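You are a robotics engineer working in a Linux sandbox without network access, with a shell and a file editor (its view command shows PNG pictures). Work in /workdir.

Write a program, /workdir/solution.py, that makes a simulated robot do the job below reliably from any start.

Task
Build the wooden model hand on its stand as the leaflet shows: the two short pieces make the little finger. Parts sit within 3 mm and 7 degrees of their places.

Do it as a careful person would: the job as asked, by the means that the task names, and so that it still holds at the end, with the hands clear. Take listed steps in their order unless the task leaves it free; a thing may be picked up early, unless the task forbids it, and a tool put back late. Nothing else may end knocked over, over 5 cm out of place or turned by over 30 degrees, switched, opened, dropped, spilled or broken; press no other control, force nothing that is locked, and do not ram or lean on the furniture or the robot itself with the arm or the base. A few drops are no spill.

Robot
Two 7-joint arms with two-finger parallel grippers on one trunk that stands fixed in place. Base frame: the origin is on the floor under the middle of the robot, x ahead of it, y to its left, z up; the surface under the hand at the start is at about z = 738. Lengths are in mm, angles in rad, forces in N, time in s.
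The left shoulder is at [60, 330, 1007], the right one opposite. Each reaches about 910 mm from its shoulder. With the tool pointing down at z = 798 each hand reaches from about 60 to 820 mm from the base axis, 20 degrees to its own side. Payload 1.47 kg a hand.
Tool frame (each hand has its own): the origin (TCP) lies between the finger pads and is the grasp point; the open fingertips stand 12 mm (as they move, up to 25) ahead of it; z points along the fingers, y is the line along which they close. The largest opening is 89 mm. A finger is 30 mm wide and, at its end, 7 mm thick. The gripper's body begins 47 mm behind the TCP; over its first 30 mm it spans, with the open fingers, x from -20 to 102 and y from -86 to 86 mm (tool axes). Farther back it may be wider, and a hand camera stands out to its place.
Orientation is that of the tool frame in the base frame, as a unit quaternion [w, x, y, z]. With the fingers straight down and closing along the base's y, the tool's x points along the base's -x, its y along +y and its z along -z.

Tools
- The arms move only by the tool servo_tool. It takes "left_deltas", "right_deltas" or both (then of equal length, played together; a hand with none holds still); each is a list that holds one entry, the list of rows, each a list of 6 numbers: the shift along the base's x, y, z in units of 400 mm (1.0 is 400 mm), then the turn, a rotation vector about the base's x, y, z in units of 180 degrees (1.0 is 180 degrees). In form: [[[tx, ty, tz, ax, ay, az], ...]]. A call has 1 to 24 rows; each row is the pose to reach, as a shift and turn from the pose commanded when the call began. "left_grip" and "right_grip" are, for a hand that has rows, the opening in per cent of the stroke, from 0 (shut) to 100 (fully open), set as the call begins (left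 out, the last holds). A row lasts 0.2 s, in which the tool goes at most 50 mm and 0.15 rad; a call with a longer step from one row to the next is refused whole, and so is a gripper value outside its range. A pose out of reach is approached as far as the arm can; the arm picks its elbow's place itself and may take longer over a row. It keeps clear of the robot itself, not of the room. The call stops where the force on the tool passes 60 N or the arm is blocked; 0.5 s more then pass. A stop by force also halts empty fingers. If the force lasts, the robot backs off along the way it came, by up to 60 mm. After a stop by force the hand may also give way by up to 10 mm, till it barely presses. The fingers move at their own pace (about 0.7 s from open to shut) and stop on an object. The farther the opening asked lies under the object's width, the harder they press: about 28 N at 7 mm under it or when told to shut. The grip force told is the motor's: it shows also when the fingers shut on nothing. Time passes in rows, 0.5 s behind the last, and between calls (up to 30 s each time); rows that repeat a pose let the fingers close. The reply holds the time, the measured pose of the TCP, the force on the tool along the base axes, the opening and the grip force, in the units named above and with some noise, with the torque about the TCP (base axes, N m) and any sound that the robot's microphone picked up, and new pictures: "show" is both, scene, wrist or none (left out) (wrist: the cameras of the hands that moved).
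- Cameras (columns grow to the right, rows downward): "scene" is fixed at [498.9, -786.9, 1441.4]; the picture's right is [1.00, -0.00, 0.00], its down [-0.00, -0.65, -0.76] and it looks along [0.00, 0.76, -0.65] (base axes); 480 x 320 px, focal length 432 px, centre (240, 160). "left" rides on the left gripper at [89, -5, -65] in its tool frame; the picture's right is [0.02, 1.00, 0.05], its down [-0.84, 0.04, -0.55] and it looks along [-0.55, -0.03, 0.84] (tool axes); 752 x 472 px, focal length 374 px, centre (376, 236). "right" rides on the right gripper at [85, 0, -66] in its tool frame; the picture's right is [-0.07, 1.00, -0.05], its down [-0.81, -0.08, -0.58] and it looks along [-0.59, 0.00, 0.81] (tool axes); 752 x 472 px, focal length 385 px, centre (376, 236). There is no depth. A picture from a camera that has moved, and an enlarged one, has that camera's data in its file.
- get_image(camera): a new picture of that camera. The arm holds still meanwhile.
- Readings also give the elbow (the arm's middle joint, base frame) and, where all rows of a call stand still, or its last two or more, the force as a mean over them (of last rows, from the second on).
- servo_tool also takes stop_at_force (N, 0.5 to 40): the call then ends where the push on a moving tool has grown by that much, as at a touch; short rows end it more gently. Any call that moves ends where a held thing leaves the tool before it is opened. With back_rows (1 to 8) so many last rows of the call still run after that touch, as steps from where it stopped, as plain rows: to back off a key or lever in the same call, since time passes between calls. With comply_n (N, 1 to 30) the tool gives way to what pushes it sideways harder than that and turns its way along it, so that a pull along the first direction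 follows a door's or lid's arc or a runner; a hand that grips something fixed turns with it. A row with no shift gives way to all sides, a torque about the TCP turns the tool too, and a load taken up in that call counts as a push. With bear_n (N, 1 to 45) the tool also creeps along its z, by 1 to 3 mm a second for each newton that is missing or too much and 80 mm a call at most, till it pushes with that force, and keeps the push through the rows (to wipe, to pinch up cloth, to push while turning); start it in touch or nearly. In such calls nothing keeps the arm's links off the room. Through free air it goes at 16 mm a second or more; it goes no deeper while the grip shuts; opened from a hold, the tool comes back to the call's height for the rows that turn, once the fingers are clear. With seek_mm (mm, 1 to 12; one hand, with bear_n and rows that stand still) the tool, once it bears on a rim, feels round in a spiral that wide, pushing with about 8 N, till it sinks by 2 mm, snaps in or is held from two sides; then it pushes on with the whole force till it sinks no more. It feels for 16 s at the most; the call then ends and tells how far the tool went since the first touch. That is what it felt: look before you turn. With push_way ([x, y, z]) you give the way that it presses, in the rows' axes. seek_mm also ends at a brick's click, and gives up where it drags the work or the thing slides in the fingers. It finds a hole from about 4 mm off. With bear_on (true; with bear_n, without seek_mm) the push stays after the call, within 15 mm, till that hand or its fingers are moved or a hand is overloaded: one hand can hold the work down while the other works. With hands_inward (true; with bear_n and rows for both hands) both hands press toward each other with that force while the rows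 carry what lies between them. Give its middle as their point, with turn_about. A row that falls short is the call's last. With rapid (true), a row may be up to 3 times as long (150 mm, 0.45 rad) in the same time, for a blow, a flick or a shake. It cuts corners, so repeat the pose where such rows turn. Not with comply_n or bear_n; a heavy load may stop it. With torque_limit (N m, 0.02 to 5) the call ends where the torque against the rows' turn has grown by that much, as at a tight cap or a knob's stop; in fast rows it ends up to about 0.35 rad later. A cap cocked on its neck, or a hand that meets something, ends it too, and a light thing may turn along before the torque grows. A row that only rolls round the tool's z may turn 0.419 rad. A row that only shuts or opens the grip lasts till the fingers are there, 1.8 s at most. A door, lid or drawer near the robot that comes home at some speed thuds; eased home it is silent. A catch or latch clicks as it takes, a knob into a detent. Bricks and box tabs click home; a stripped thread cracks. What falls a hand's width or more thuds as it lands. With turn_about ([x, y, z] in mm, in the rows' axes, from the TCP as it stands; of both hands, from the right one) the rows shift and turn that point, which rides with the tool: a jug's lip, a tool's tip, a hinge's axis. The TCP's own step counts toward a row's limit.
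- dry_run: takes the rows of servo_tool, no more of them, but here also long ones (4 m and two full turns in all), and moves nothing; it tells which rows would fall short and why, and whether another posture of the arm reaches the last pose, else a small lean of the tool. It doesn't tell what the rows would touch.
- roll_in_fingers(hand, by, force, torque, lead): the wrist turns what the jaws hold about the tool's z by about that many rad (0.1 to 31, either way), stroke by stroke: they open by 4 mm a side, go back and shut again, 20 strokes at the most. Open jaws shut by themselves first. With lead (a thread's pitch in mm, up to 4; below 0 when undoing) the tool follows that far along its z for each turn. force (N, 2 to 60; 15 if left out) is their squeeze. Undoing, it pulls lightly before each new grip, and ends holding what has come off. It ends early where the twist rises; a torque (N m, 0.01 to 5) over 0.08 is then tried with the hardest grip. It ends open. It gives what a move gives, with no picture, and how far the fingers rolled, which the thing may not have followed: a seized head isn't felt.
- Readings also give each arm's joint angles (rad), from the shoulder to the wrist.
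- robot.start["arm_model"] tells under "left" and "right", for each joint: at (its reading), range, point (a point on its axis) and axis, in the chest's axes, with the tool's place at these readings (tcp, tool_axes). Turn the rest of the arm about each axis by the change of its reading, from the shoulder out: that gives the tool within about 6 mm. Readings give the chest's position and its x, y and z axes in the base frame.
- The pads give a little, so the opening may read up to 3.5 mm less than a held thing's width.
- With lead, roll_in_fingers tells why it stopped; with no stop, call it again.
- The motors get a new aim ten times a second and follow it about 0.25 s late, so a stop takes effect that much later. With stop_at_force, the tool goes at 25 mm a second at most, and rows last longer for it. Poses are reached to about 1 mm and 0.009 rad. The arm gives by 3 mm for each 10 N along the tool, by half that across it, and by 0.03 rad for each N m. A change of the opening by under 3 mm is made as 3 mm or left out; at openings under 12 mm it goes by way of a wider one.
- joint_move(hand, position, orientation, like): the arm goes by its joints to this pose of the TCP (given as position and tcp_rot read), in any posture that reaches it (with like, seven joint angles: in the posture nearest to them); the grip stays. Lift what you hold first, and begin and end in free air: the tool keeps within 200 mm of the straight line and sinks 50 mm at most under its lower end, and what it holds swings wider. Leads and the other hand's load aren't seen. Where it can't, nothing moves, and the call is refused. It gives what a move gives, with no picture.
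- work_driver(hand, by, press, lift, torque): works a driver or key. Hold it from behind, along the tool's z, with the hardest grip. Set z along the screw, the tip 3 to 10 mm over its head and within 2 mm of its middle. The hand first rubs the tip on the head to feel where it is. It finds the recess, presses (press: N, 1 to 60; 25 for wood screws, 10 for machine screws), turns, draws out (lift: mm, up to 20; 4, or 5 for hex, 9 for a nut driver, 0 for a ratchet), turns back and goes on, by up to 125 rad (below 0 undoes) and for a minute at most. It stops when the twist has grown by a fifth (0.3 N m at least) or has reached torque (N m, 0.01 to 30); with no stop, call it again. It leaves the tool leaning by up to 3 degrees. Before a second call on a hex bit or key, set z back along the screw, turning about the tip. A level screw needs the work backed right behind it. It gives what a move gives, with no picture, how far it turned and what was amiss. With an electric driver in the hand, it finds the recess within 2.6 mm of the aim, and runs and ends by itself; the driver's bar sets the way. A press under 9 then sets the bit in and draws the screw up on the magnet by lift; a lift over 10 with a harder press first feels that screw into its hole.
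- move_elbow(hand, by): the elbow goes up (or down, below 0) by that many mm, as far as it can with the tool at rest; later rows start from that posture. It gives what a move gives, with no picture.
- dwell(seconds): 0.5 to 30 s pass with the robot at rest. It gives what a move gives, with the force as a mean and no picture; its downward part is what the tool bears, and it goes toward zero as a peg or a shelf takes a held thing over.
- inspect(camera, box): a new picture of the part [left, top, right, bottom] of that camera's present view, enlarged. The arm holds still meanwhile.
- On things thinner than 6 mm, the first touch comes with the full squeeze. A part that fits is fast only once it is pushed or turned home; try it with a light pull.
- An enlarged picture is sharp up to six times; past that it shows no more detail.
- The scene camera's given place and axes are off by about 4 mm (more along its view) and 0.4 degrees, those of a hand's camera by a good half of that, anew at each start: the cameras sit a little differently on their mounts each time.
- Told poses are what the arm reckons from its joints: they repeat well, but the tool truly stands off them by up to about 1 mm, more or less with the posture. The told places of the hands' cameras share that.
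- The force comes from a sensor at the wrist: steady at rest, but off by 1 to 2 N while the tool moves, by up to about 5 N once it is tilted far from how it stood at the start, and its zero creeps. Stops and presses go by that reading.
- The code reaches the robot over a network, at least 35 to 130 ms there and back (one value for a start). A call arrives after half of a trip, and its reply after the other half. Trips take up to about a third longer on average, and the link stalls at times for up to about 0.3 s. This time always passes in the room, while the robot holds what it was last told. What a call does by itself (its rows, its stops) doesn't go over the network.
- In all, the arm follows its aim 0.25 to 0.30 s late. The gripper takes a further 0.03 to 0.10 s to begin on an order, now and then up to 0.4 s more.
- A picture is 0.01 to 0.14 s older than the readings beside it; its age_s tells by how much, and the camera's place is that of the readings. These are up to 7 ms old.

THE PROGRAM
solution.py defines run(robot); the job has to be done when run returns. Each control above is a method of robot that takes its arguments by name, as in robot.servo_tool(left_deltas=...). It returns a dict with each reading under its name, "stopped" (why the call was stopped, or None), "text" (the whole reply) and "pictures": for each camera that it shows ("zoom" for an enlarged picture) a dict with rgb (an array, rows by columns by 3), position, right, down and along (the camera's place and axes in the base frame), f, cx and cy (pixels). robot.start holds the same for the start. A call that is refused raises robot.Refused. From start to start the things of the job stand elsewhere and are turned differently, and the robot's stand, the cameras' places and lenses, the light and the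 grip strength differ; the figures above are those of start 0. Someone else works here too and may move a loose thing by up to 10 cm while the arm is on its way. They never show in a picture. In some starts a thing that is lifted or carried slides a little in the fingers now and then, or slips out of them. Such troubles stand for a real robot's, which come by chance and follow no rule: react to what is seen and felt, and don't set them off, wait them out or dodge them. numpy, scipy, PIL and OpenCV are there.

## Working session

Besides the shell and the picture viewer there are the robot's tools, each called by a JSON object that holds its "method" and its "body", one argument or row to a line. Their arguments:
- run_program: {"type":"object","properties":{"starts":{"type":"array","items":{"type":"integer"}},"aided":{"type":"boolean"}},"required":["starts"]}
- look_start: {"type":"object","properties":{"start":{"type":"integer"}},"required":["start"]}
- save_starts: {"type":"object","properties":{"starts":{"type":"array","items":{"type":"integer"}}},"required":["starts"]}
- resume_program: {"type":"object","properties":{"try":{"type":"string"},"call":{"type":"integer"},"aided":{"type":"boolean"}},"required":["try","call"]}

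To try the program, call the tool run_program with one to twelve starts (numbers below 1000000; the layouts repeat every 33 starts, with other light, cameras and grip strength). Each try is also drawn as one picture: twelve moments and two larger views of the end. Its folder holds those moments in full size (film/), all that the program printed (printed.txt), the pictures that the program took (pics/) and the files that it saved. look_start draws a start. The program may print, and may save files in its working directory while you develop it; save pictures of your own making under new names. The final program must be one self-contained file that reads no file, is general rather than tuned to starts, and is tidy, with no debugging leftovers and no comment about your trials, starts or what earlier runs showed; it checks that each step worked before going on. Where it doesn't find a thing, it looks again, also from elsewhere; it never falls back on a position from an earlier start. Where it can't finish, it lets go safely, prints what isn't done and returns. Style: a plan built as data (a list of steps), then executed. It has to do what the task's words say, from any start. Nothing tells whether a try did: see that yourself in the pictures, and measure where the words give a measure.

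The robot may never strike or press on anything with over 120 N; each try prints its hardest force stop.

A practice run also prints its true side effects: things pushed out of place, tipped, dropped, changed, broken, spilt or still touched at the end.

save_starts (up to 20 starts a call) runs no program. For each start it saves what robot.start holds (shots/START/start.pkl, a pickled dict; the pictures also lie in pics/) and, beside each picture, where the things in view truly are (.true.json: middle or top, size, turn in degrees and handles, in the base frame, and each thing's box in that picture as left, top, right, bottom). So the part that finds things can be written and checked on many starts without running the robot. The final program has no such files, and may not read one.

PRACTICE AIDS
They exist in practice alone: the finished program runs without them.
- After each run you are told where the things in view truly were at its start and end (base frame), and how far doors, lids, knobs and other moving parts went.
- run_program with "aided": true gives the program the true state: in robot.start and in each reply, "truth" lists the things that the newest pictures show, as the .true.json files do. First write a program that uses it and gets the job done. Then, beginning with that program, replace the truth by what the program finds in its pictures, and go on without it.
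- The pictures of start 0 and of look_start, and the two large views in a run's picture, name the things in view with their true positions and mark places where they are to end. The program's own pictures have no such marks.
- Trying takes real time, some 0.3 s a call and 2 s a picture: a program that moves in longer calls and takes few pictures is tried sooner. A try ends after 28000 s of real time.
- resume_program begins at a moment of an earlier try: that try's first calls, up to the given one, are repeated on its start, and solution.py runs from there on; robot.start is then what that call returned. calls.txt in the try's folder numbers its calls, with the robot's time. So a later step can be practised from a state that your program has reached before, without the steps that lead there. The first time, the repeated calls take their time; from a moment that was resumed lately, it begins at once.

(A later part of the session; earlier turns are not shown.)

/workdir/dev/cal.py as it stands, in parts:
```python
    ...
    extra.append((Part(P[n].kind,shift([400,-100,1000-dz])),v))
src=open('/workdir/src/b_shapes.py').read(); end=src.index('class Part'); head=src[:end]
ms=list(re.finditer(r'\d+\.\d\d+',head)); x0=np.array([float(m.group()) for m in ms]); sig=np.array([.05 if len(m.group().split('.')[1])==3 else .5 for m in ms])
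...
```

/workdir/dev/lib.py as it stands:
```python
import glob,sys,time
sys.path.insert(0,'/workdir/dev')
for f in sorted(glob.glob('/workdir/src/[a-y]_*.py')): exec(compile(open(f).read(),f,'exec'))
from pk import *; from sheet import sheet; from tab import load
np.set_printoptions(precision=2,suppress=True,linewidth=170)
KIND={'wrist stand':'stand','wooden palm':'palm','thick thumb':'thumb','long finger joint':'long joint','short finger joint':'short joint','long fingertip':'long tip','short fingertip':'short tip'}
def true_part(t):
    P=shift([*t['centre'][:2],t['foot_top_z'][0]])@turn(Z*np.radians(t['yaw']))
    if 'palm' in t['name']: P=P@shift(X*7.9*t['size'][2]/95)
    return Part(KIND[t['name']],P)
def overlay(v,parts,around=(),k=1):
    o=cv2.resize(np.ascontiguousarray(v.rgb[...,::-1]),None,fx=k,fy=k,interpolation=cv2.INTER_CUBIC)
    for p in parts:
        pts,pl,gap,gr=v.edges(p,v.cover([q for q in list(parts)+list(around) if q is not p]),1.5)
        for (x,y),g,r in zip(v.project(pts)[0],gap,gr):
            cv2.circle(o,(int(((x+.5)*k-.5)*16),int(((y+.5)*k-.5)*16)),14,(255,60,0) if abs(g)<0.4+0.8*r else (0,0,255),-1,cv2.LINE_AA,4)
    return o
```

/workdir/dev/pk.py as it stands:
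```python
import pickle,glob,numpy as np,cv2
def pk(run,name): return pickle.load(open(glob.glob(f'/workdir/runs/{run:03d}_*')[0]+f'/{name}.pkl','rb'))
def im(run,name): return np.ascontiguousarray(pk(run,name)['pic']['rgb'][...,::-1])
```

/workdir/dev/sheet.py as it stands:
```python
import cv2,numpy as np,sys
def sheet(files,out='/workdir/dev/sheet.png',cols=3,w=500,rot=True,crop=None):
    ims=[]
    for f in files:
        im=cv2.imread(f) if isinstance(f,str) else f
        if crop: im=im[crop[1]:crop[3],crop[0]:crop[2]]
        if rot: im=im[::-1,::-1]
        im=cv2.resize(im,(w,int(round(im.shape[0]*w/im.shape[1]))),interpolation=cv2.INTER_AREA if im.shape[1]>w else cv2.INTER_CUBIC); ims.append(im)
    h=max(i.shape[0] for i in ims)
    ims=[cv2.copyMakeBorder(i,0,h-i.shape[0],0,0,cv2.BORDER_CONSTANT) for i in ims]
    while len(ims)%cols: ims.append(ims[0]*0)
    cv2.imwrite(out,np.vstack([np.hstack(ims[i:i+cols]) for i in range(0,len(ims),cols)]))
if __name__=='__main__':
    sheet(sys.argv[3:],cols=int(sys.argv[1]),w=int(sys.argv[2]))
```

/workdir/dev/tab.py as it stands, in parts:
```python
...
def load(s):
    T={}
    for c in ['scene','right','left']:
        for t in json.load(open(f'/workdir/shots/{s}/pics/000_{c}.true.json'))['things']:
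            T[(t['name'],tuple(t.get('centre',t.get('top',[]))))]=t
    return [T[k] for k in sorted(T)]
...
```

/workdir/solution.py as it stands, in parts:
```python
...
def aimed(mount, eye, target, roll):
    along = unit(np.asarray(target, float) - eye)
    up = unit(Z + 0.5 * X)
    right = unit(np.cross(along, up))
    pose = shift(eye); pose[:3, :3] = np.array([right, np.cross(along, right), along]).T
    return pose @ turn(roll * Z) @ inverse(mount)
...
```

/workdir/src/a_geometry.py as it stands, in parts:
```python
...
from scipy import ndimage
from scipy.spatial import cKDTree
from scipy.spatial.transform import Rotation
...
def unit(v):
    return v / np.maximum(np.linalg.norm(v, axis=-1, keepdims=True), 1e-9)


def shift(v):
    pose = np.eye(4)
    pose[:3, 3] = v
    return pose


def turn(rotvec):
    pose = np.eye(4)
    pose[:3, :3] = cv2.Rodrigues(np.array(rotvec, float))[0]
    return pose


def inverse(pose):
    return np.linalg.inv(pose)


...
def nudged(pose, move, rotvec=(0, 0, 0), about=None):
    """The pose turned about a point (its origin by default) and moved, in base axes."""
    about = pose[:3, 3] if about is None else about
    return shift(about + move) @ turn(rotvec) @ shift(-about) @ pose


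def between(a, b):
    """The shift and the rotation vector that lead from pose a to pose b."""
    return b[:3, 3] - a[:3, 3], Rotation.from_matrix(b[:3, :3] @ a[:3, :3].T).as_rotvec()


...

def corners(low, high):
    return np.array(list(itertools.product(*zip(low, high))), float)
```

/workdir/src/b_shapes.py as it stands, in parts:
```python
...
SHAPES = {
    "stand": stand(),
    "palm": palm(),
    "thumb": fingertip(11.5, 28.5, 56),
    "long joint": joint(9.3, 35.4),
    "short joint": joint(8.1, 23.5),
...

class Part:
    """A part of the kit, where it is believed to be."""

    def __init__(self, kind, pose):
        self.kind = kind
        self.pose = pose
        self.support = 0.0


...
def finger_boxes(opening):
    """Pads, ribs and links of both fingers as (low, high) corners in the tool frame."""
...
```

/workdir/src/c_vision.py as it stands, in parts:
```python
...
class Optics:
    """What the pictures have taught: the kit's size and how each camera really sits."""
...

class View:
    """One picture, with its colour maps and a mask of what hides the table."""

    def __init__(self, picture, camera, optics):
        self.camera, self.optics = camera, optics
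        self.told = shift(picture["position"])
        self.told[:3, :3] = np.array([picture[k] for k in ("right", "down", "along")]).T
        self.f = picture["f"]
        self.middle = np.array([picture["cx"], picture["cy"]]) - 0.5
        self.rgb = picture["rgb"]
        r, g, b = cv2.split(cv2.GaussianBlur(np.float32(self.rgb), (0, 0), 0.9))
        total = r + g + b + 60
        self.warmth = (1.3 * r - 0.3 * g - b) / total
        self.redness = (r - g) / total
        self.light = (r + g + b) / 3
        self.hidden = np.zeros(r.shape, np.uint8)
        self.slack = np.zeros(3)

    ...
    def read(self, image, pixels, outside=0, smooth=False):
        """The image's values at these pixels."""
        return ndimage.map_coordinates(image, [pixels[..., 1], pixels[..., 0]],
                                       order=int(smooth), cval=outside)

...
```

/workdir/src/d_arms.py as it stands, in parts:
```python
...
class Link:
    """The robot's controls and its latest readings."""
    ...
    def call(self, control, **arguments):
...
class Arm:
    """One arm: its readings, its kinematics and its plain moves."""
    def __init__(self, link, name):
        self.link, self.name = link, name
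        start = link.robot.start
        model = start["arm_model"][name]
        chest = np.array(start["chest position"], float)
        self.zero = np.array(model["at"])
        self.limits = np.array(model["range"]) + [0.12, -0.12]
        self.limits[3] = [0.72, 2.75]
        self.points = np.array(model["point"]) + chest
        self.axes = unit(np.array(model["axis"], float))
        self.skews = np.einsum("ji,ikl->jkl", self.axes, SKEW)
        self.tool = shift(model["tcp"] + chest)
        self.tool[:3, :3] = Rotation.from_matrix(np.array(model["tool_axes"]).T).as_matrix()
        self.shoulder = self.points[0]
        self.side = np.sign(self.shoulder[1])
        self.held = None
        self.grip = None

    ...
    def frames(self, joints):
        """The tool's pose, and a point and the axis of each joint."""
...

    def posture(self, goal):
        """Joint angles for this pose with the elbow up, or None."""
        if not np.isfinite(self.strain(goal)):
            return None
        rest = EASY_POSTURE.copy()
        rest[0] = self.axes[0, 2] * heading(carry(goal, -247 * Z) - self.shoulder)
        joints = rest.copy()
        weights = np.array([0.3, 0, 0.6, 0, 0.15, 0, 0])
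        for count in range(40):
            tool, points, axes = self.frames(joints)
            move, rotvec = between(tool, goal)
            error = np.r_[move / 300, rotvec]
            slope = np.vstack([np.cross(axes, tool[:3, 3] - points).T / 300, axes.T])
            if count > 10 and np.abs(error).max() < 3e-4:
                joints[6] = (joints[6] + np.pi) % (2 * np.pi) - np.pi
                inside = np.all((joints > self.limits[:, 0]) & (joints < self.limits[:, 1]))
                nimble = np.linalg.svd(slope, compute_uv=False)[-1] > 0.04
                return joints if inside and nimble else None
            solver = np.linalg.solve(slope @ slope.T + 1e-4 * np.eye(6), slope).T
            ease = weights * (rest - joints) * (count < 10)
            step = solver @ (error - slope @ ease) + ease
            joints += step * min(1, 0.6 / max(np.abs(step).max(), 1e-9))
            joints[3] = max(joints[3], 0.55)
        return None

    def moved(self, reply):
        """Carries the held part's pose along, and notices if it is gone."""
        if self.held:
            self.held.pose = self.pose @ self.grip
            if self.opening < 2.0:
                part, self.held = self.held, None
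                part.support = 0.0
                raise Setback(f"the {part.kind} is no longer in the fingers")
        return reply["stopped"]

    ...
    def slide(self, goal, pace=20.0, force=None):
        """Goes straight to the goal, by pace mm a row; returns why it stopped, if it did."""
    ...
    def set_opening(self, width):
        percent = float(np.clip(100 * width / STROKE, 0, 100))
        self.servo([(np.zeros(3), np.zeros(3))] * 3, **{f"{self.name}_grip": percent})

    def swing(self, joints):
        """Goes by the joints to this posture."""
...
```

View /workdir/dev/sheet.png

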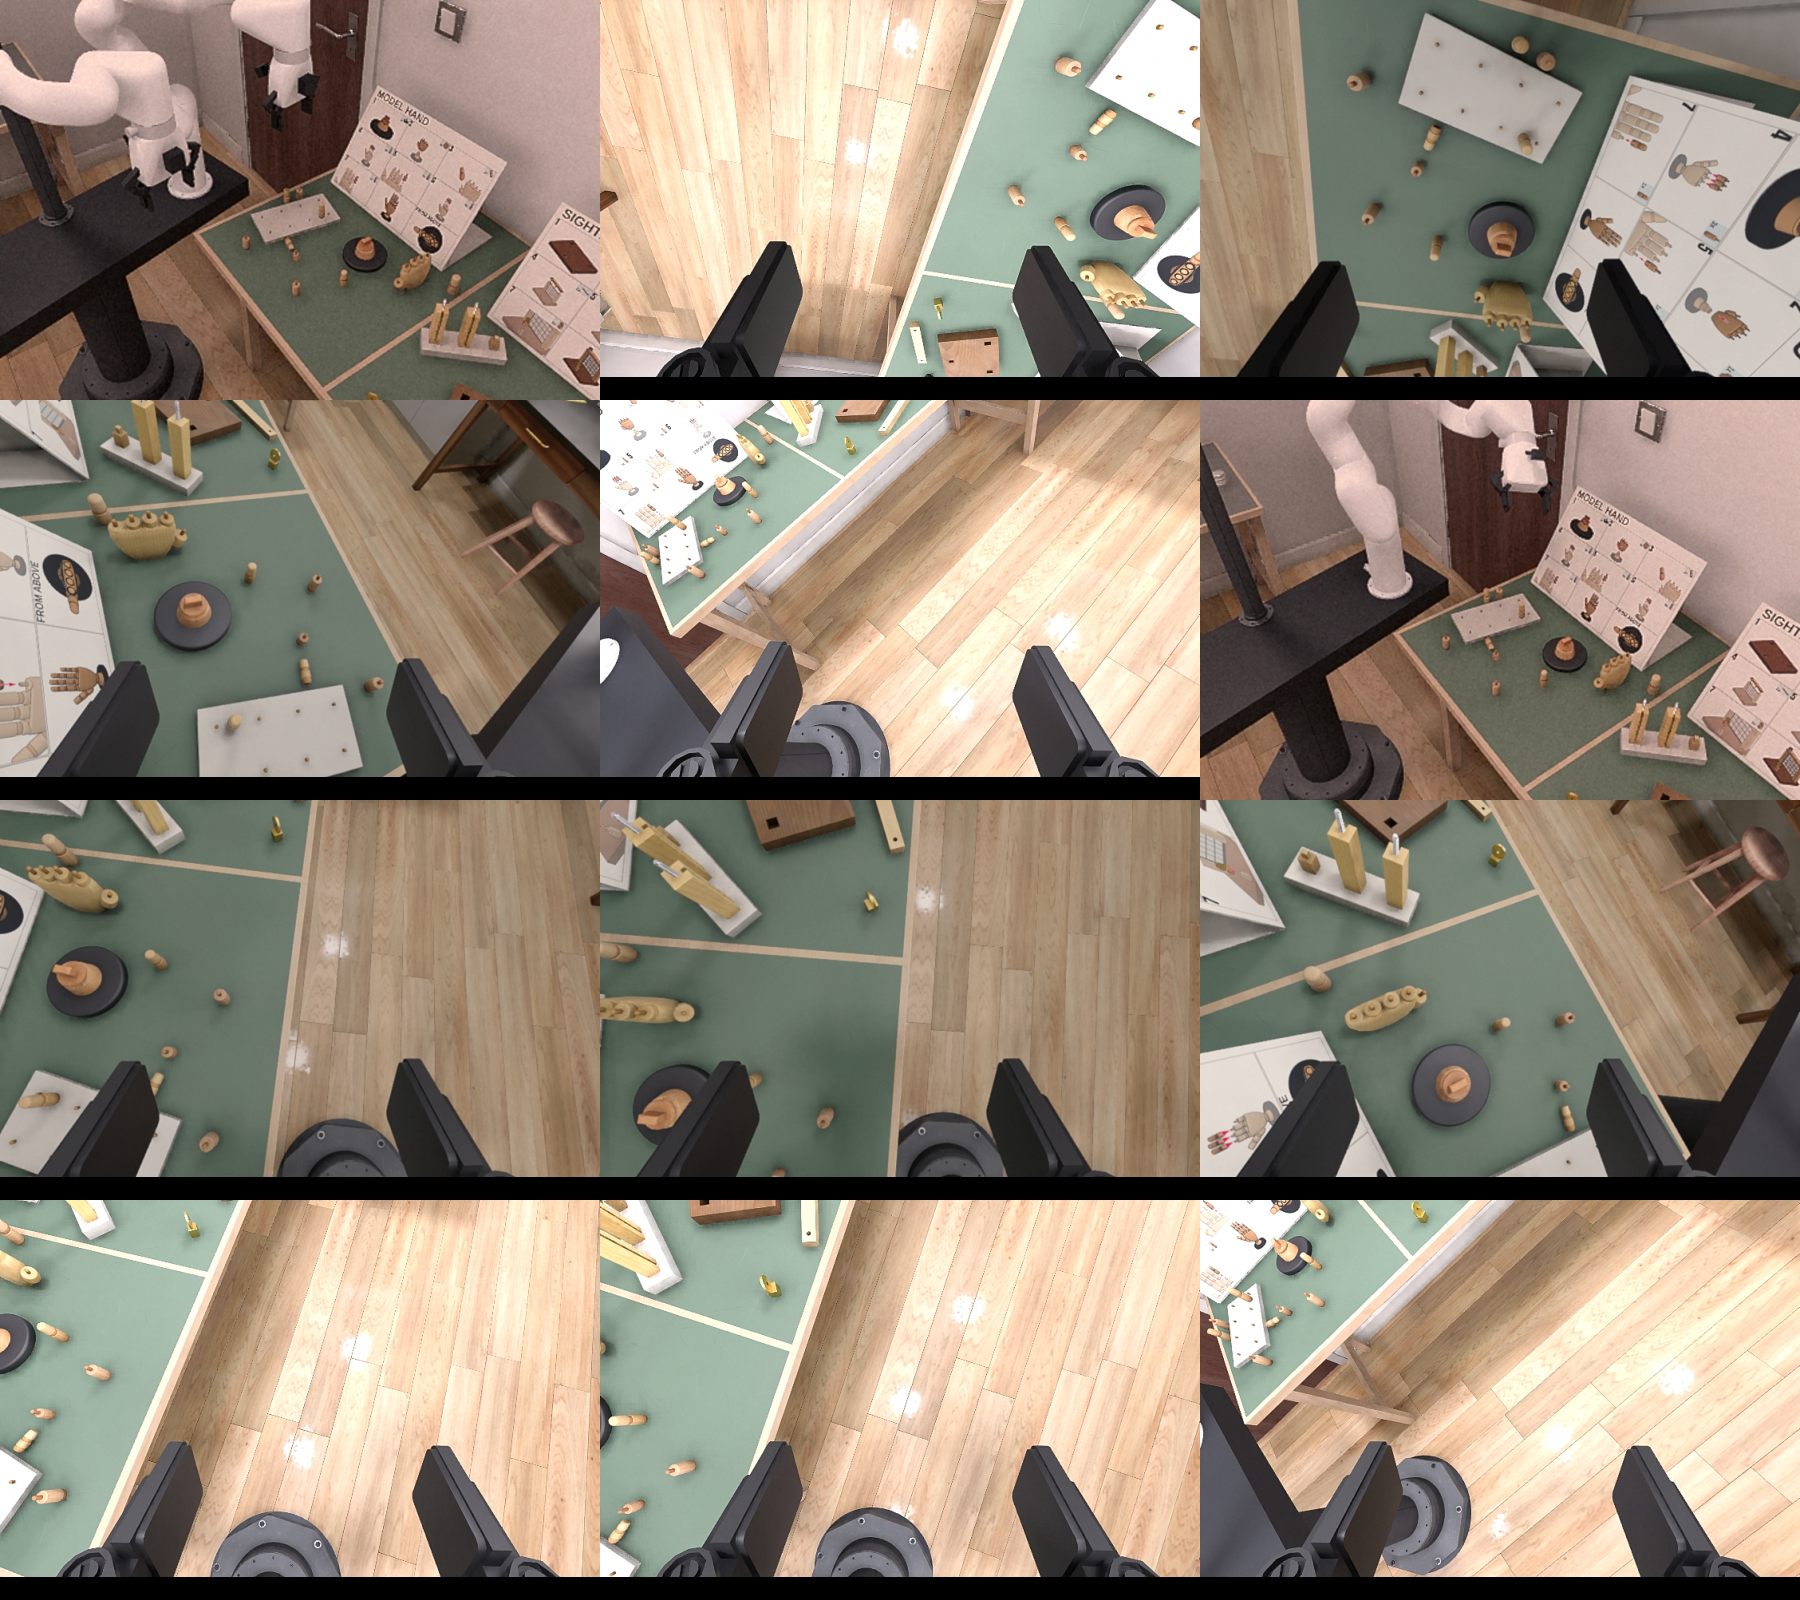

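```bash
cd /workdir && cat > dev/t1.py <<'EOF'
exec(open('/workdir/dev/lib.py').read())
import pickle,os
for s in sorted(map(int,os.listdir('shots'))):
    d=pickle.load(open(f'shots/{s}/start.pkl','rb')); p=d['pictures']['scene']
    e,a=np.array(p['position']),np.array(p['along']); 
    P=np.array([t['centre'][:2] for t in load(s) if t['name'] in KIND]); c=(P.min(0)+P.max(0))/2
    m=(np.array(d['left_position'])+d['right_position'])/2
    print(s,len(P),c,np.ptp(P,axis=0),[((e+a*(z-e[2])/a[2])[:2]-c).round() for z in (740,800,860)],(m[:2]-c).round())
EOF
python3 dev/t1.py | sed 's/array//g'
```

```text
0 11 [551.5 -53.5] [317. 429.] [([-51.,  76.]), ([-52.,   7.]), ([-52., -62.])] [-176.  -12.]
1 11 [627.   23.5] [362. 465.] [([-52., 123.]), ([-50.,  56.]), ([-49., -11.])] [-225.  -97.]
2 11 [619.5 -33.5] [325. 541.] [([-75., 124.]), ([-80.,  68.]), ([-84.,  11.])] [-192.   53.]
3 11 [643.5  78. ] [345. 514.] [([-70.,  18.]), ([-60., -37.]), ([-49., -92.])] [-197.  -36.]
4 11 [ 566.5 -113.5] [371. 419.] [([ -0., 171.]), ([14., 86.]), ([29.,  1.])] [-115.   34.]
5 11 [604.5  59. ] [329. 476.] [([ 66., 149.]), ([72., 65.]), ([ 78., -18.])] [-171.  -44.]
6 11 [579.5 172. ] [425. 396.] [([-109.,  105.]), ([-79.,  44.]), ([-49., -18.])] [-142.  -47.]
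7 11 [652.5  43.5] [379. 453.] [([137., -69.]), ([ 70., -78.]), ([  3., -87.])] [-143.  -95.]
8 11 [598. -60.] [316. 470.] [([  3., 116.]), ([10., 58.]), ([16., -1.])] [-139.   -3.]
9 11 [565. 385.] [508. 258.] [([-231.,  123.]), ([-186.,   74.]), ([-140.,   25.])] [-183. -134.]
10 11 [628.   90.5] [340. 365.] [([-119.,  200.]), ([-100.,  135.]), ([-81.,  69.])] [-248.  -18.]
11 11 [593.  -54.5] [384. 433.] [([ 147., -128.]), ([  69., -107.]), ([ -9., -86.])] [-147.  -27.]
12 11 [473.5  14.5] [293. 347.] [([ -50., -215.]), ([ -72., -132.]), ([-94., -49.])] [-86. -58.]
13 11 [564.  -16.5] [246. 525.] [([-36., 160.]), ([-32.,  78.]), ([-28.,  -5.])] [-110.  -55.]
14 11 [ 523.  -161.5] [360. 405.] [([-47.,  96.]), ([-37.,  54.]), ([-28.,  12.])] [-83.  93.]
15 11 [540.  -27.5] [346. 497.] [([-25.,  89.]), ([-16.,  38.]), ([ -8., -13.])] [-110.   20.]
16 11 [653.5  74.5] [417. 317.] [([-110.,  124.]), ([-94.,  67.]), ([-78.,  10.])] [-267.  -14.]
17 11 [605.5 -21.5] [299. 451.] [([  -6., -111.]), ([-35., -58.]), ([-64.,  -5.])] [-206.  203.]
18 11 [473.5 -39. ] [395. 512.] [([-49., 127.]), ([-17.,  44.]), ([ 16., -39.])] [-48. -47.]
19 11 [642.5 -58.5] [437. 437.] [([-115.,  115.]), ([-105.,   49.]), ([-94., -18.])] [-243.  -21.]
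20 11 [506.5 116. ] [453. 276.] [([-53., 112.]), ([-28.,  77.]), ([-3., 42.])] [-61. -17.]
21 11 [465.5 185.5] [375. 355.] [([-183.,  168.]), ([-127.,   74.]), ([-72., -20.])] [-75. -94.]
22 11 [585. -12.] [396. 206.] [([-125.,  215.]), ([-106.,  137.]), ([-86.,  58.])] [-134.   -7.]
23 11 [566.5  25. ] [501. 464.] [([-58.,  59.]), ([-39.,   9.]), ([-21., -40.])] [-150.  -64.]
24 11 [579.5 188. ] [477. 352.] [([-201.,   97.]), ([-151.,   50.]), ([-102.,    3.])] [-134.  -59.]
25 11 [594.5  27.5] [383. 403.] [([-116.,  134.]), ([-97.,  74.]), ([-79.,  15.])] [-190.  -46.]
26 11 [601. -19.] [332. 364.] [([-125.,  186.]), ([-90., 100.]), ([-55.,  14.])] [-163.  -36.]
27 11 [511.5 254. ] [417. 386.] [([-60.,  71.]), ([-24.,  15.]), ([ 11., -41.])] [-100.   11.]
28 11 [594.5 -99. ] [301. 546.] [([ 155., -112.]), ([ 104., -102.]), ([ 53., -92.])] [-130.  -63.]
29 11 [577.  22.] [492. 472.] [([-14., 116.]), ([-5., 60.]), ([5., 5.])] [-183.   -8.]
30 11 [442.5 -17. ] [269. 424.] [([-38., -92.]), ([-47., -86.]), ([-55., -79.])] [-10. -11.]
31 11 [612.5 269.5] [491. 413.] [([-239.,   73.]), ([-178.,    5.]), ([-117.,  -62.])] [-187.  -16.]
32 11 [486.5 -31. ] [237. 436.] [([100., 122.]), ([52., 90.]), ([ 3., 58.])] [-48.  28.]
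33 11 [551.5 -53.5] [317. 429.] [([-29., 148.]), ([-40.,  63.]), ([-52., -23.])] [-137.   12.]
34 11 [627.   23.5] [362. 465.] [([-101.,  114.]), ([-83.,  41.]), ([-65., -33.])] [-200.  -40.]
35 11 [619.5 -33.5] [325. 541.] [([-20., 205.]), ([-37., 121.]), ([-54.,  36.])] [-175.  -11.]
66 11 [551.5 -53.5] [317. 429.] [([ 127., -104.]), ([ 83., -87.]), ([ 39., -70.])] [-98.   5.]
67 11 [627.   23.5] [362. 465.] [([-56.,  90.]), ([-55.,  39.]), ([-54., -12.])] [-154.   -1.]
68 11 [619.5 -33.5] [325. 541.] [([-46., 127.]), ([-55.,  76.]), ([-63.,  25.])] [-195.    7.]
99 11 [551.5 -53.5] [317. 429.] [([-62.,  46.]), ([-57., -13.]), ([-53., -71.])] [-157.  -28.]
```

```bash
cd /workdir && python3 - <<'EOF'
s=open('src/d_arms.py').read()
s=s.replace('''        self.side = np.sign(self.shoulder[1])
''','''        self.side = np.sign(self.shoulder[1])
        self.mount = inverse(self.pose) @ camera_pose(start["pictures"][name])
''')
s=s.replace('''    def moved(self, reply):''','''    def aimed(self, eye, target, roll=0.0):
        """The tool's pose that has the camera look from the eye at the target."""
        along = unit(target - eye)
        right = unit(np.cross(along, Z + 0.5 * X))
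        pose = shift(eye)
        pose[:3, :3] = np.array([right, np.cross(along, right), along]).T
        return pose @ turn(roll * Z) @ inverse(self.mount)

    def moved(self, reply):''')
open('src/d_arms.py','w').write(s)
s=open('src/c_vision.py').read()
s=s.replace('''class View:
''','''def camera_pose(picture):
    pose = shift(picture["position"])
    pose[:3, :3] = np.array([picture[k] for k in ("right", "down", "along")]).T
    return pose


class View:
''')
s=s.replace('''        self.told = shift(picture["position"])
        self.told[:3, :3] = np.array([picture[k] for k in ("right", "down", "along")]).T
''','''        self.told = camera_pose(picture)
''')
open('src/c_vision.py','w').write(s)
EOF
cat > dev/e6.py <<'EOF'
import pickle
def lookout(arm, eye, target):
    for out in (0, 30, 60, 90, -30, -60, -100):
        away = unit((eye - arm.shoulder) * [1, 1, 0])
        joints = arm.posture(arm.aimed(eye + out * away, target))
        if joints is not None:
            return joints
def poses(robot, arms):
    p=camera_pose(robot.start['pictures']['scene']); e,a=p[:3,3],p[:3,2]
    c=e+a*(860-e[2])/a[2]; c=np.array([np.clip(c[0]+40,520,620),np.clip(c[1],-200,330),740])
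    park={n:lookout(a,np.array([430,30+470*a.side,1180]),c) for n,a in arms.items()}
    ring={n:[] for n in arms}
    for dx,dy in ((-130,200),(130,200),(150,0),(-150,0),(-130,-200),(130,-200)):
        eye=c+[dx,dy,440]; n='left' if eye[1]>0 else 'right'
        ring[n].append(lookout(arms[n],eye,c+[0.45*dx+20,0.45*dy,0]))
    return park,ring
def run(robot):
    link=Link(robot); arms={n:Arm(link,n) for n in('left','right')}; op=Optics(); out=[]
    strip=lambda r:{k:v for k,v in r.items() if k!='pictures'}
    for n,p in robot.start['pictures'].items(): out.append((n,p,strip(link.readings)))
    park,ring=poses(robot,arms)
    for a in arms.values():
        a.slide(nudged(a.pose,Z*max(0,1085-a.pose[2,3])),40); a.set_opening(14)
    def go(a,q):
        q0=a.joints; low=min(a.frames(q0+(q-q0)*t)[0][2,3] for t in np.linspace(0,1,20))
        a.swing(q); print(a.name,a.pose[:3,3].round(),round(low),q.round(2),(a.joints-q).round(2),link.readings['time'])
    def shot(n):
        r=link.call('get_image',camera=n); out.append((n,r['pictures'][n],{**strip(link.readings),'truth':r.get('truth')}))
    for n,a in arms.items(): go(a,park[n])
    for n in ('left','right','scene'): shot(n)
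    for n,a in arms.items():
        for q in ring[n]: go(a,q); shot(n)
        if ring[n]: go(a,park[n])
    pickle.dump(out,open('survey.pkl','wb'))
    print('\n'*3000)
EOF
cat > dev/t1.py <<'EOF'
exec(open('/workdir/dev/lib.py').read())
exec(open('/workdir/dev/e6.py').read())
import os
class R: pass
for s in sorted(map(int,os.listdir('shots'))):
    r=R(); r.start=pickle.load(open(f'shots/{s}/start.pkl','rb'))
    link=Link(r); arms={n:Arm(link,n) for n in('left','right')}
    park,ring=poses(r,arms); o=[]
    for n,a in arms.items():
        qs=[park[n],*ring[n],park[n]]
        if any(q is None for q in qs): o.append('NONE'); continue
        low=min(a.frames(q0+(q-q0)*t)[0][2,3] for q0,q in zip(qs,qs[1:]) for t in np.linspace(0,1,20))
        o.append((len(ring[n]),round(low),np.abs(np.array(qs)).max(0)[[4,6]],a.frames(park[n])[0][:3,3].round()))
    print(s,*o)
EOF
python3 dev/t1.py | sed 's/array//g'
```

```text
0 (2, 952, ([1.16, 1.9 ]), ([ 417.,  429., 1096.])) (4, 1017, ([1.17, 1.81]), ([ 430., -395., 1083.]))
1 (4, 948, ([1.21, 1.89]), ([ 433.,  439., 1086.])) (2, 1005, ([1.17, 1.86]), ([ 431., -397., 1075.]))
2 (2, 963, ([1.26, 1.8 ]), ([ 429.,  431., 1089.])) (4, 1033, ([1.24, 1.72]), ([ 429., -384., 1087.]))
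3 (2, 974, ([1.27, 1.94]), ([ 441.,  440., 1087.])) (4, 1055, ([1.24, 1.88]), ([ 441., -398., 1081.]))
4 (2, 937, ([1.3 , 1.94]), ([ 442.,  434., 1091.])) (4, 1050, ([1.17, 1.76]), ([ 428., -399., 1071.]))
5 (4, 967, ([1.2 , 1.78]), ([ 430.,  445., 1091.])) (2, 987, ([1.23, 1.9 ]), ([ 436., -385., 1080.]))
6 (4, 985, ([1.07, 1.68]), ([ 420.,  455., 1073.])) (2, 941, ([1.3 , 1.82]), ([ 434., -375., 1091.]))
7 (2, 991, ([1.15, 1.86]), ([ 427.,  441., 1085.])) (4, 1042, ([1.25, 1.8 ]), ([ 434., -384., 1084.]))
8 (2, 982, ([1.16, 1.86]), ([ 428.,  443., 1084.])) (4, 1045, ([1.3 , 1.72]), ([ 437., -387., 1079.]))
9 (6, 1045, ([0.88, 1.56]), ([ 414.,  488., 1075.])) (0, 1098, ([1.26, 1.86]), ([ 420., -369., 1098.]))
10 (4, 975, ([1.13, 1.73]), ([ 425.,  451., 1078.])) (2, 929, ([1.34, 1.8 ]), ([ 431., -365., 1094.]))
11 (2, 946, ([1.24, 1.81]), ([ 430.,  434., 1091.])) (4, 1046, ([1.24, 1.75]), ([ 434., -399., 1075.]))
12 (2, 1004, ([1.04, 1.83]), ([ 411.,  448., 1086.])) (4, 1026, ([1.05, 1.85]), ([ 418., -398., 1073.]))
13 (2, 991, ([1.11, 1.81]), ([ 422.,  446., 1079.])) (4, 1025, ([1.23, 1.76]), ([ 427., -385., 1081.]))
14 (2, 940, ([1.14, 1.93]), ([ 419.,  426., 1092.])) (4, 1019, ([1.12, 1.74]), ([ 427., -398., 1074.]))
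15 (2, 984, ([1.14, 1.8 ]), ([ 414.,  435., 1092.])) (4, 1021, ([1.25, 1.74]), ([ 426., -376., 1091.]))
16 (4, 956, ([1.23, 1.83]), ([ 434.,  443., 1080.])) (2, 957, ([1.33, 1.7 ]), ([ 431., -374., 1095.]))
17 (2, 969, ([1.23, 1.97]), ([ 433.,  436., 1087.])) (4, 1032, ([1.27, 1.69]), ([ 429., -379., 1091.]))
18 (2, 965, ([1.12, 1.91]), ([ 415.,  430., 1087.])) (4, 1033, ([1.03, 1.79]), ([ 409., -399., 1077.]))
19 (2, 965, ([1.17, 1.87]), ([ 430.,  436., 1083.])) (4, 1039, ([1.24, 1.69]), ([ 430., -384., 1083.]))
20 (4, 986, ([1.1 , 1.71]), ([ 426.,  456., 1085.])) (2, 959, ([1.18, 1.89]), ([ 420., -380., 1088.]))
21 (4, 984, ([1.07, 1.68]), ([ 415.,  452., 1081.])) (2, 952, ([1.21, 1.76]), ([ 423., -376., 1091.]))
22 (4, 968, ([1.07, 1.94]), ([ 424.,  451., 1076.])) (2, 1002, ([1.1 , 1.67]), ([ 414., -392., 1087.]))
23 (2, 985, ([1.18, 1.76]), ([ 424.,  433., 1088.])) (4, 1058, ([1.17, 1.67]), ([ 425., -392., 1087.]))
24 (4, 1000, ([0.98, 1.62]), ([ 406.,  458., 1078.])) (2, 959, ([1.16, 1.81]), ([ 414., -375., 1091.]))
25 (4, 949, ([1.18, 1.82]), ([ 423.,  436., 1092.])) (2, 966, ([1.29, 1.8 ]), ([ 432., -380., 1086.]))
26 (2, 996, ([1.11, 1.72]), ([ 412.,  436., 1085.])) (4, 1029, ([1.28, 1.8 ]), ([ 434., -387., 1086.]))
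27 (6, 1030, ([1.01, 1.69]), ([ 419.,  462., 1077.])) (0, 1087, ([1.2, 1.9]), ([ 423., -380., 1087.]))
28 (2, 929, ([1.26, 1.97]), ([ 431.,  425., 1101.])) (4, 1052, ([1.17, 1.49]), ([ 431., -403., 1078.]))
29 (4, 950, ([1.28, 1.82]), ([ 438.,  442., 1083.])) (2, 985, ([1.28, 1.82]), ([ 434., -379., 1086.]))
30 (2, 977, ([1.07, 1.75]), ([ 412.,  438., 1087.])) (4, 1029, ([1.07, 1.61]), ([ 412., -397., 1082.]))
31 (6, 1025, ([1.08, 1.74]), ([ 423.,  460., 1080.])) (0, 1091, ([1.28, 1.95]), ([ 425., -367., 1091.]))
32 (4, 964, ([1.12, 1.81]), ([ 420.,  438., 1088.])) (2, 977, ([1.19, 1.79]), ([ 416., -372., 1086.]))
33 (2, 964, ([1.16, 1.79]), ([ 413.,  428., 1096.])) (4, 1029, ([1.07, 1.8 ]), ([ 420., -401., 1074.]))
34 (2, 976, ([1.25, 1.79]), ([ 434.,  438., 1091.])) (4, 1041, ([1.3, 1.7]), ([ 431., -380., 1087.]))
35 (4, 967, ([1.16, 1.71]), ([ 419.,  436., 1093.])) (2, 994, ([1.27, 1.7 ]), ([ 432., -384., 1089.]))
66 (2, 946, ([1.25, 1.94]), ([ 433.,  431., 1094.])) (4, 1051, ([1.26, 1.62]), ([ 433., -394., 1077.]))
67 (4, 950, ([1.21, 1.89]), ([ 436.,  445., 1083.])) (2, 976, ([1.31, 1.78]), ([ 436., -384., 1080.]))
68 (2, 999, ([1.14, 1.86]), ([ 424.,  444., 1084.])) (4, 1029, ([1.3, 1.9]), ([ 444., -394., 1088.]))
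99 (2, 948, ([1.17, 1.84]), ([ 421.,  431., 1087.])) (4, 1024, ([1.16, 1.77]), ([ 432., -402., 1080.]))
```

```bash
cd /workdir && python3 - <<'EOF'
s=open('src/a_geometry.py').read()
s=s.replace("from scipy.spatial import cKDTree","from scipy.spatial import ConvexHull")
s=s.replace('''def corners(low, high):
    return np.array(list(itertools.product(*zip(low, high))), float)
''','''def corners(low, high):
    return np.array(list(itertools.product(*zip(low, high))), float)


def lattice(low, high, step):
    axes = [np.arange(np.floor(a / step), np.ceil(b / step) + 1) * step for a, b in zip(low, high)]
    return np.stack(np.meshgrid(*axes, indexing="ij"), -1).reshape(-1, len(axes))
''')
open('src/a_geometry.py','w').write(s)
s=open('src/b_shapes.py').read()
s=s.replace('''

class Part:''','''

def sampled(solids, step=2.5):
    """Points that fill a shape, and points on its skin."""
    points = np.vstack([solid.points for solid in solids])
    grid = lattice(points.min(0), points.max(0), step)
    height, normal = np.full(len(grid), np.inf), np.zeros_like(grid)
    for solid in solids:
        faces = ConvexHull(solid.points).equations
        near = np.flatnonzero(np.all((grid > solid.points.min(0) - step)
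                                     & (grid < solid.points.max(0) + step), 1))
        over = grid[near] @ faces[:, :3].T + faces[:, 3]
        closer = over.max(1) < height[near]
        height[near[closer]] = over.max(1)[closer]
        normal[near[closer]] = faces[over.argmax(1)[closer], :3]
    shell = np.abs(height) < 0.5 * step
    return grid[height < 0], grid[shell] - height[shell, None] * normal[shell]


BULK, SKIN = (dict(zip(SHAPES, clouds)) for clouds in zip(*map(sampled, SHAPES.values())))


class Part:''')
s=s.rstrip('\n')+'''


BODY_BOXES = np.array([
    [[-22, -52, -85], [22, 52, -47]],
    [[-37, -52, -160], [37, 52, -85]],
    [[-58, -18, -122], [-32, 18, -84]],
    [[70, -21, -104], [114, 21, -60]],
    [[30, -15, -135], [95, 15, -90]],
    [[-45, -45, -260], [45, 45, -160]],
], float)


def hand_boxes(opening):
    wide = opening / 2 + 42
    return np.vstack([finger_boxes(opening), [[[-10, -wide, -88], [10, wide, -42]]], BODY_BOXES])


'''
open('src/b_shapes.py','w').write(s)
s=open('src/d_arms.py').read()
s=s.replace('''    def aimed(self''','''    def raised(self, joints, height):
        """The posture changed as little as it takes to have the TCP at least this high."""
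        goal = self.frames(joints)[0]
        if goal[2, 3] >= height:
            return joints
        goal[2, 3] = height
        for _ in range(6):
            slope, error = self.slope(joints, goal)
            step = slope.T @ np.linalg.solve(slope @ slope.T + 0.003 * np.eye(6), error)
            joints = np.clip(joints + 0.8 * step, *self.limits.T)
        return joints

    def aimed(self''')
s=s.replace('''            tool, points, axes = self.frames(joints)
            move, rotvec = between(tool, goal)
            error = np.r_[move / 300, rotvec]
            slope = np.vstack([np.cross(axes, tool[:3, 3] - points).T / 300, axes.T])
''','''            slope, error = self.slope(joints, goal)
''')
s=s.replace('''    def posture(self, goal):''','''    def slope(self, joints, goal):
        """How the tool's pose changes with the joints, and how far it is from the goal."""
        tool, points, axes = self.frames(joints)
        move, rotvec = between(tool, goal)
        return np.vstack([np.cross(axes, tool[:3, 3] - points).T / 300, axes.T]), np.r_[move / 300, rotvec]

    def posture(self, goal):''')
open('src/d_arms.py','w').write(s)
s=open('dev/e6.py').read()
s=s.replace('''        q0=a.joints; low=min(a.frames(q0+(q-q0)*t)[0][2,3] for t in np.linspace(0,1,20))
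        a.swing(q); print(a.name,a.pose[:3,3].round(),round(low),q.round(2),(a.joints-q).round(2),link.readings['time'])
''','''        q0=a.joints; low=lambda u,v:min(a.frames(u+(v-u)*t)[0][2,3] for t in np.linspace(0,1,20))
        vias=[a.raised(q0+(q-q0)*t,1110) for t in (.25,.5,.75)]+[q]
        while vias:
            k=max([0]+[i for i,v in enumerate(vias) if low(a.joints,v)>1055])
            lo=low(a.joints,vias[k]); a.swing(vias[k]); print(a.name,k,a.pose[:3,3].round(),round(lo),(a.joints-vias[k]).round(2),link.readings['time']); vias=vias[k+1:]
''')
open('dev/e6.py','w').write(s)
EOF
cat src/[a-d]_*.py dev/e6.py > solution.py; time python3 -c "
exec(open('solution.py').read()); print({k:(len(BULK[k]),len(SKIN[k])) for k in BULK})"
```

```text
{'stand': (11908, 4805), 'palm': (10342, 3283), 'thumb': (1206, 793), 'long joint': (578, 416), 'short joint': (277, 280), 'long tip': (579, 465), 'short tip': (302, 317)}
real	0m0.571s
user	0m0.746s
sys	0m0.165s
```

{"method": "run_program", "body": {
  "starts": [132,133,134],
  "aided": true
}}

```text
start 132: the program ran to its end; ended at 39 s after 28 calls; force stops 0; side effects: none; picture: runs/011_start132/film.png
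truly, at the start (base frame, mm): wrist stand middle [641.0, -176.0, 770.0], turned 92.0 degrees; wooden palm middle [710.0, -268.0, 788.0], turned 46.0 degrees; long finger joint middle [393.0, -69.0, 762.0], turned -94.0 degrees; long fingertip middle [478.0, -163.0, 764.0], turned -6.0 degrees; long finger joint middle [473.0, 99.0, 762.0], turned 154.0 degrees; long fingertip middle [585.0, 161.0, 764.0], turned 152.0 degrees; long finger joint middle [637.0, -52.0, 762.0], turned 53.0 degrees; long fingertip middle [585.0, 16.0, 776.0], turned -32.0 degrees; short finger joint middle [466.0, -107.0, 756.0], turned 127.0 degrees; short fingertip middle [431.0, 66.0, 757.0], turned -150.0 degrees; thick thumb middle [536.0, -39.0, 780.0], turned 70.0 degrees; peg board middle [516.0, 6.0, 748.0], turned -69.0 degrees; grooved post middle [736.0, -408.0, 820.0], turned -64.0 degrees; grooved post middle [792.0, -380.0, 820.0], turned -64.0 degrees; peep sight middle [702.0, -547.0, 760.0], turned 22.0 degrees; post holder middle [792.0, -380.0, 748.0], turned -64.0 degrees
truly, at the end (base frame, mm): wrist stand middle [641.0, -176.0, 770.0], turned 92.0 degrees; wooden palm middle [710.0, -268.0, 788.0], turned 46.0 degrees; long finger joint middle [393.0, -69.0, 762.0], turned -94.0 degrees; long fingertip middle [478.0, -163.0, 764.0], turned -6.0 degrees; long finger joint middle [473.0, 99.0, 762.0], turned 154.0 degrees; long fingertip middle [585.0, 161.0, 764.0], turned 152.0 degrees; long finger joint middle [637.0, -52.0, 762.0], turned 53.0 degrees; long fingertip middle [585.0, 16.0, 776.0], turned -32.0 degrees; short finger joint middle [466.0, -107.0, 756.0], turned 127.0 degrees; short fingertip middle [431.0, 66.0, 757.0], turned -150.0 degrees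; thick thumb middle [536.0, -39.0, 780.0], turned 70.0 degrees; door lever middle [693.0, 612.0, 1018.0], turned to -0.0 degrees (shut 0.0, open 40.0); grooved post middle [736.0, -408.0, 820.0], turned -64.0 degrees; peep sight middle [702.0, -547.0, 760.0], turned 22.0 degrees; grooved post middle [792.0, -380.0, 820.0], turned -64.0 degrees; door middle [533.0, 853.0, 996.0], turned to 0.0 degrees (shut 0.0, open 100.0)
truly, parts that move: door turns from 0 (shut) to 100 (open) degrees: 0 at the start, 0 to 0 on the way, 0 at the end; door lever turns from 0 (shut) to 40 (open) degrees: -0 at the start, -0 to -0 on the way, -0 at the end

start 133: the program ran to its end; ended at 39 s after 28 calls; force stops 0; side effects: none; picture: runs/011_start133/film.png
truly, at the start (base frame, mm): wrist stand middle [583.0, -74.0, 769.0], turned 137.0 degrees; wooden palm middle [808.0, -209.0, 786.0], turned -64.0 degrees; long finger joint middle [641.0, -185.0, 761.0], turned -13.0 degrees; long fingertip middle [612.0, 256.0, 762.0], turned -70.0 degrees; long finger joint middle [446.0, -55.0, 761.0], turned 114.0 degrees; long fingertip middle [647.0, 87.0, 762.0], turned 178.0 degrees; long finger joint middle [455.0, 181.0, 761.0], turned 26.0 degrees; long fingertip middle [738.0, -139.0, 762.0], turned -29.0 degrees; short finger joint middle [526.0, -2.0, 754.0], turned 14.0 degrees; short fingertip middle [487.0, 204.0, 755.0], turned -9.0 degrees; thick thumb middle [739.0, 9.0, 765.0], turned -178.0 degrees; peg board middle [527.0, 101.0, 746.0], turned -54.0 degrees
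truly, at the end (base frame, mm): wrist stand middle [583.0, -74.0, 769.0], turned 137.0 degrees; wooden palm middle [808.0, -209.0, 786.0], turned -64.0 degrees; long finger joint middle [641.0, -185.0, 761.0], turned -13.0 degrees; long fingertip middle [612.0, 256.0, 762.0], turned -70.0 degrees; long finger joint middle [446.0, -55.0, 761.0], turned 114.0 degrees; long fingertip middle [647.0, 87.0, 762.0], turned 178.0 degrees; long finger joint middle [455.0, 181.0, 761.0], turned 26.0 degrees; long fingertip middle [738.0, -139.0, 762.0], turned -29.0 degrees; short finger joint middle [526.0, -2.0, 754.0], turned 14.0 degrees; short fingertip middle [487.0, 204.0, 755.0], turned -9.0 degrees; thick thumb middle [739.0, 9.0, 765.0], turned -178.0 degrees; door lever middle [697.0, 703.0, 1016.0], turned to -0.0 degrees (shut 0.0, open 40.0); grooved post middle [772.0, -322.0, 818.0], turned -82.0 degrees
truly, parts that move: door lever turns from 0 (shut) to 40 (open) degrees: -0 at the start, -0 to -0 on the way, -0 at the end; light switch rocker turns from -7 (shut) to 7 (open) degrees: 7 at the start, 7 to 7 on the way, 7 at the end

start 134: the program ran to its end; ended at 37 s after 28 calls; force stops 0; side effects: none; picture: runs/011_start134/film.png
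truly, at the start (base frame, mm): wrist stand middle [666.0, 29.0, 775.0], turned 101.0 degrees; wooden palm middle [604.0, -194.0, 792.0], turned 148.0 degrees; long finger joint middle [571.0, 237.0, 768.0], turned 137.0 degrees; long fingertip middle [457.0, 32.0, 769.0], turned -73.0 degrees; long finger joint middle [698.0, 173.0, 780.0], turned 153.0 degrees; long fingertip middle [462.0, 128.0, 769.0], turned 166.0 degrees; long finger joint middle [575.0, -125.0, 768.0], turned -128.0 degrees; long fingertip middle [539.0, -60.0, 769.0], turned -107.0 degrees; short finger joint middle [502.0, -144.0, 762.0], turned 136.0 degrees; short fingertip middle [782.0, -95.0, 762.0], turned -110.0 degrees; thick thumb middle [592.0, -304.0, 772.0], turned -110.0 degrees; peg board middle [614.0, 157.0, 754.0], turned -86.0 degrees; grooved post middle [662.0, -363.0, 827.0], turned -66.0 degrees; peep sight middle [576.0, -403.0, 766.0], turned -105.0 degrees; grooved post middle [719.0, -338.0, 827.0], turned -66.0 degrees; post holder middle [719.0, -338.0, 755.0], turned -66.0 degrees
truly, at the end (base frame, mm): wrist stand middle [666.0, 29.0, 775.0], turned 101.0 degrees; wooden palm middle [604.0, -194.0, 792.0], turned 148.0 degrees; long finger joint middle [571.0, 237.0, 768.0], turned 137.0 degrees; long fingertip middle [457.0, 32.0, 769.0], turned -73.0 degrees; long finger joint middle [698.0, 173.0, 780.0], turned 153.0 degrees; long fingertip middle [462.0, 128.0, 769.0], turned 166.0 degrees; long finger joint middle [575.0, -125.0, 768.0], turned -128.0 degrees; long fingertip middle [539.0, -60.0, 769.0], turned -107.0 degrees; short finger joint middle [502.0, -144.0, 762.0], turned 136.0 degrees; short fingertip middle [782.0, -95.0, 762.0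], turned -110.0 degrees; thick thumb middle [592.0, -304.0, 772.0], turned -110.0 degrees; peep sight middle [576.0, -403.0, 766.0], turned -105.0 degrees; grooved post middle [662.0, -363.0, 827.0], turned -66.0 degrees; grooved post middle [719.0, -338.0, 827.0], turned -66.0 degrees; top rail middle [600.0, -557.0, 752.0], turned -72.0 degrees
```

```bash
cd /workdir && head -30 runs/011_start133/printed.txt; python3 - <<'EOF'
import sys; sys.path.insert(0,'/workdir/dev')
from sheet import *; import pickle
S=pickle.load(open('/workdir/runs/011_start133/survey.pkl','rb'))
print(str(S[5][2]['truth'])[:600])
sheet([np.ascontiguousarray(p['rgb'][...,::-1]) for n,p,r in S[3:]],cols=3,w=500,rot=False)
EOF
```

```text
left 2 [ 418.  338. 1110.] 1065 [-0.01  0.    0.01 -0.   -0.    0.    0.  ] 8.5
left 0 [ 426.  436. 1089.] 1090 [ 0.05  0.   -0.04  0.   -0.   -0.01 -0.  ] 10.0
right 2 [ 399. -305. 1110.] 1071 [-0.01  0.    0.01 -0.    0.    0.   -0.01] 12.6
right 0 [ 421. -383. 1078.] 1078 [ 0.04 -0.   -0.04 -0.   -0.01 -0.01  0.  ] 13.9
left 1 [ 444.  323. 1111.] 1079 [-0.01 -0.    0.01 -0.    0.01  0.   -0.  ] 16.4
left 1 [ 471.  178. 1073.] 1067 [-0.    0.    0.01 -0.    0.    0.01  0.  ] 18.3
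left 3 [ 678.  195. 1080.] 1073 [ 0.06  0.   -0.07 -0.    0.02  0.01 -0.01] 20.6
left 3 [ 693.   -2. 1083.] 1073 [ 0.03  0.   -0.06 -0.    0.04 -0.   -0.01] 23.1
left 3 [ 432.   -2. 1070.] 1070 [-0.04  0.    0.03 -0.    0.01 -0.   -0.  ] 25.5
left 1 [ 402.  300. 1110.] 1070 [ 0.  0. -0. -0.  0.  0.  0.] 28.3
left 1 [ 425.  436. 1090.] 1073 [ 0.07 -0.   -0.07  0.   -0.01 -0.01  0.  ] 31.1
right 1 [ 427. -293. 1111.] 1074 [-0.02  0.    0.01 -0.    0.01  0.01 -0.01] 33.0
right 1 [ 440. -179. 1067.] 1066 [-0.    0.   -0.    0.   -0.01 -0.    0.01] 34.9
right 3 [ 670. -192. 1077.] 1066 [-0.01  0.    0.01  0.   -0.    0.    0.  ] 37.1
right 3 [ 421. -383. 1078.] 1055 [ 0.04 -0.01 -0.04  0.01 -0.01 -0.02  0.  ] 39.4















[{'name': 'wrist stand', 'centre': [583.0, -74.0, 769.0], 'size': [117.0, 117.0, 66.0], 'yaw': 137.0, 'tilt': 0, 'foot_top_z': [736.0, 802.0]}, {'name': 'wooden palm', 'centre': [808.0, -209.0, 786.0], 'size': [109.0, 35.0, 101.0], 'yaw': -64.0, 'tilt': 0, 'foot_top_z': [735.0, 837.0]}, {'name': 'long finger joint', 'centre': [641.0, -185.0, 761.0], 'size': [20.0, 20.0, 50.0], 'yaw': -13.0, 'tilt': 0, 'foot_top_z': [735.0, 786.0]}, {'name': 'long fingertip', 'centre': [612.0, 256.0, 762.0], 'size': [18.0, 18.0, 52.0], 'yaw': -70.0, 'tilt': 0, 'foot_top_z': [735.0, 788.0]}, {'name': 'long finge
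```

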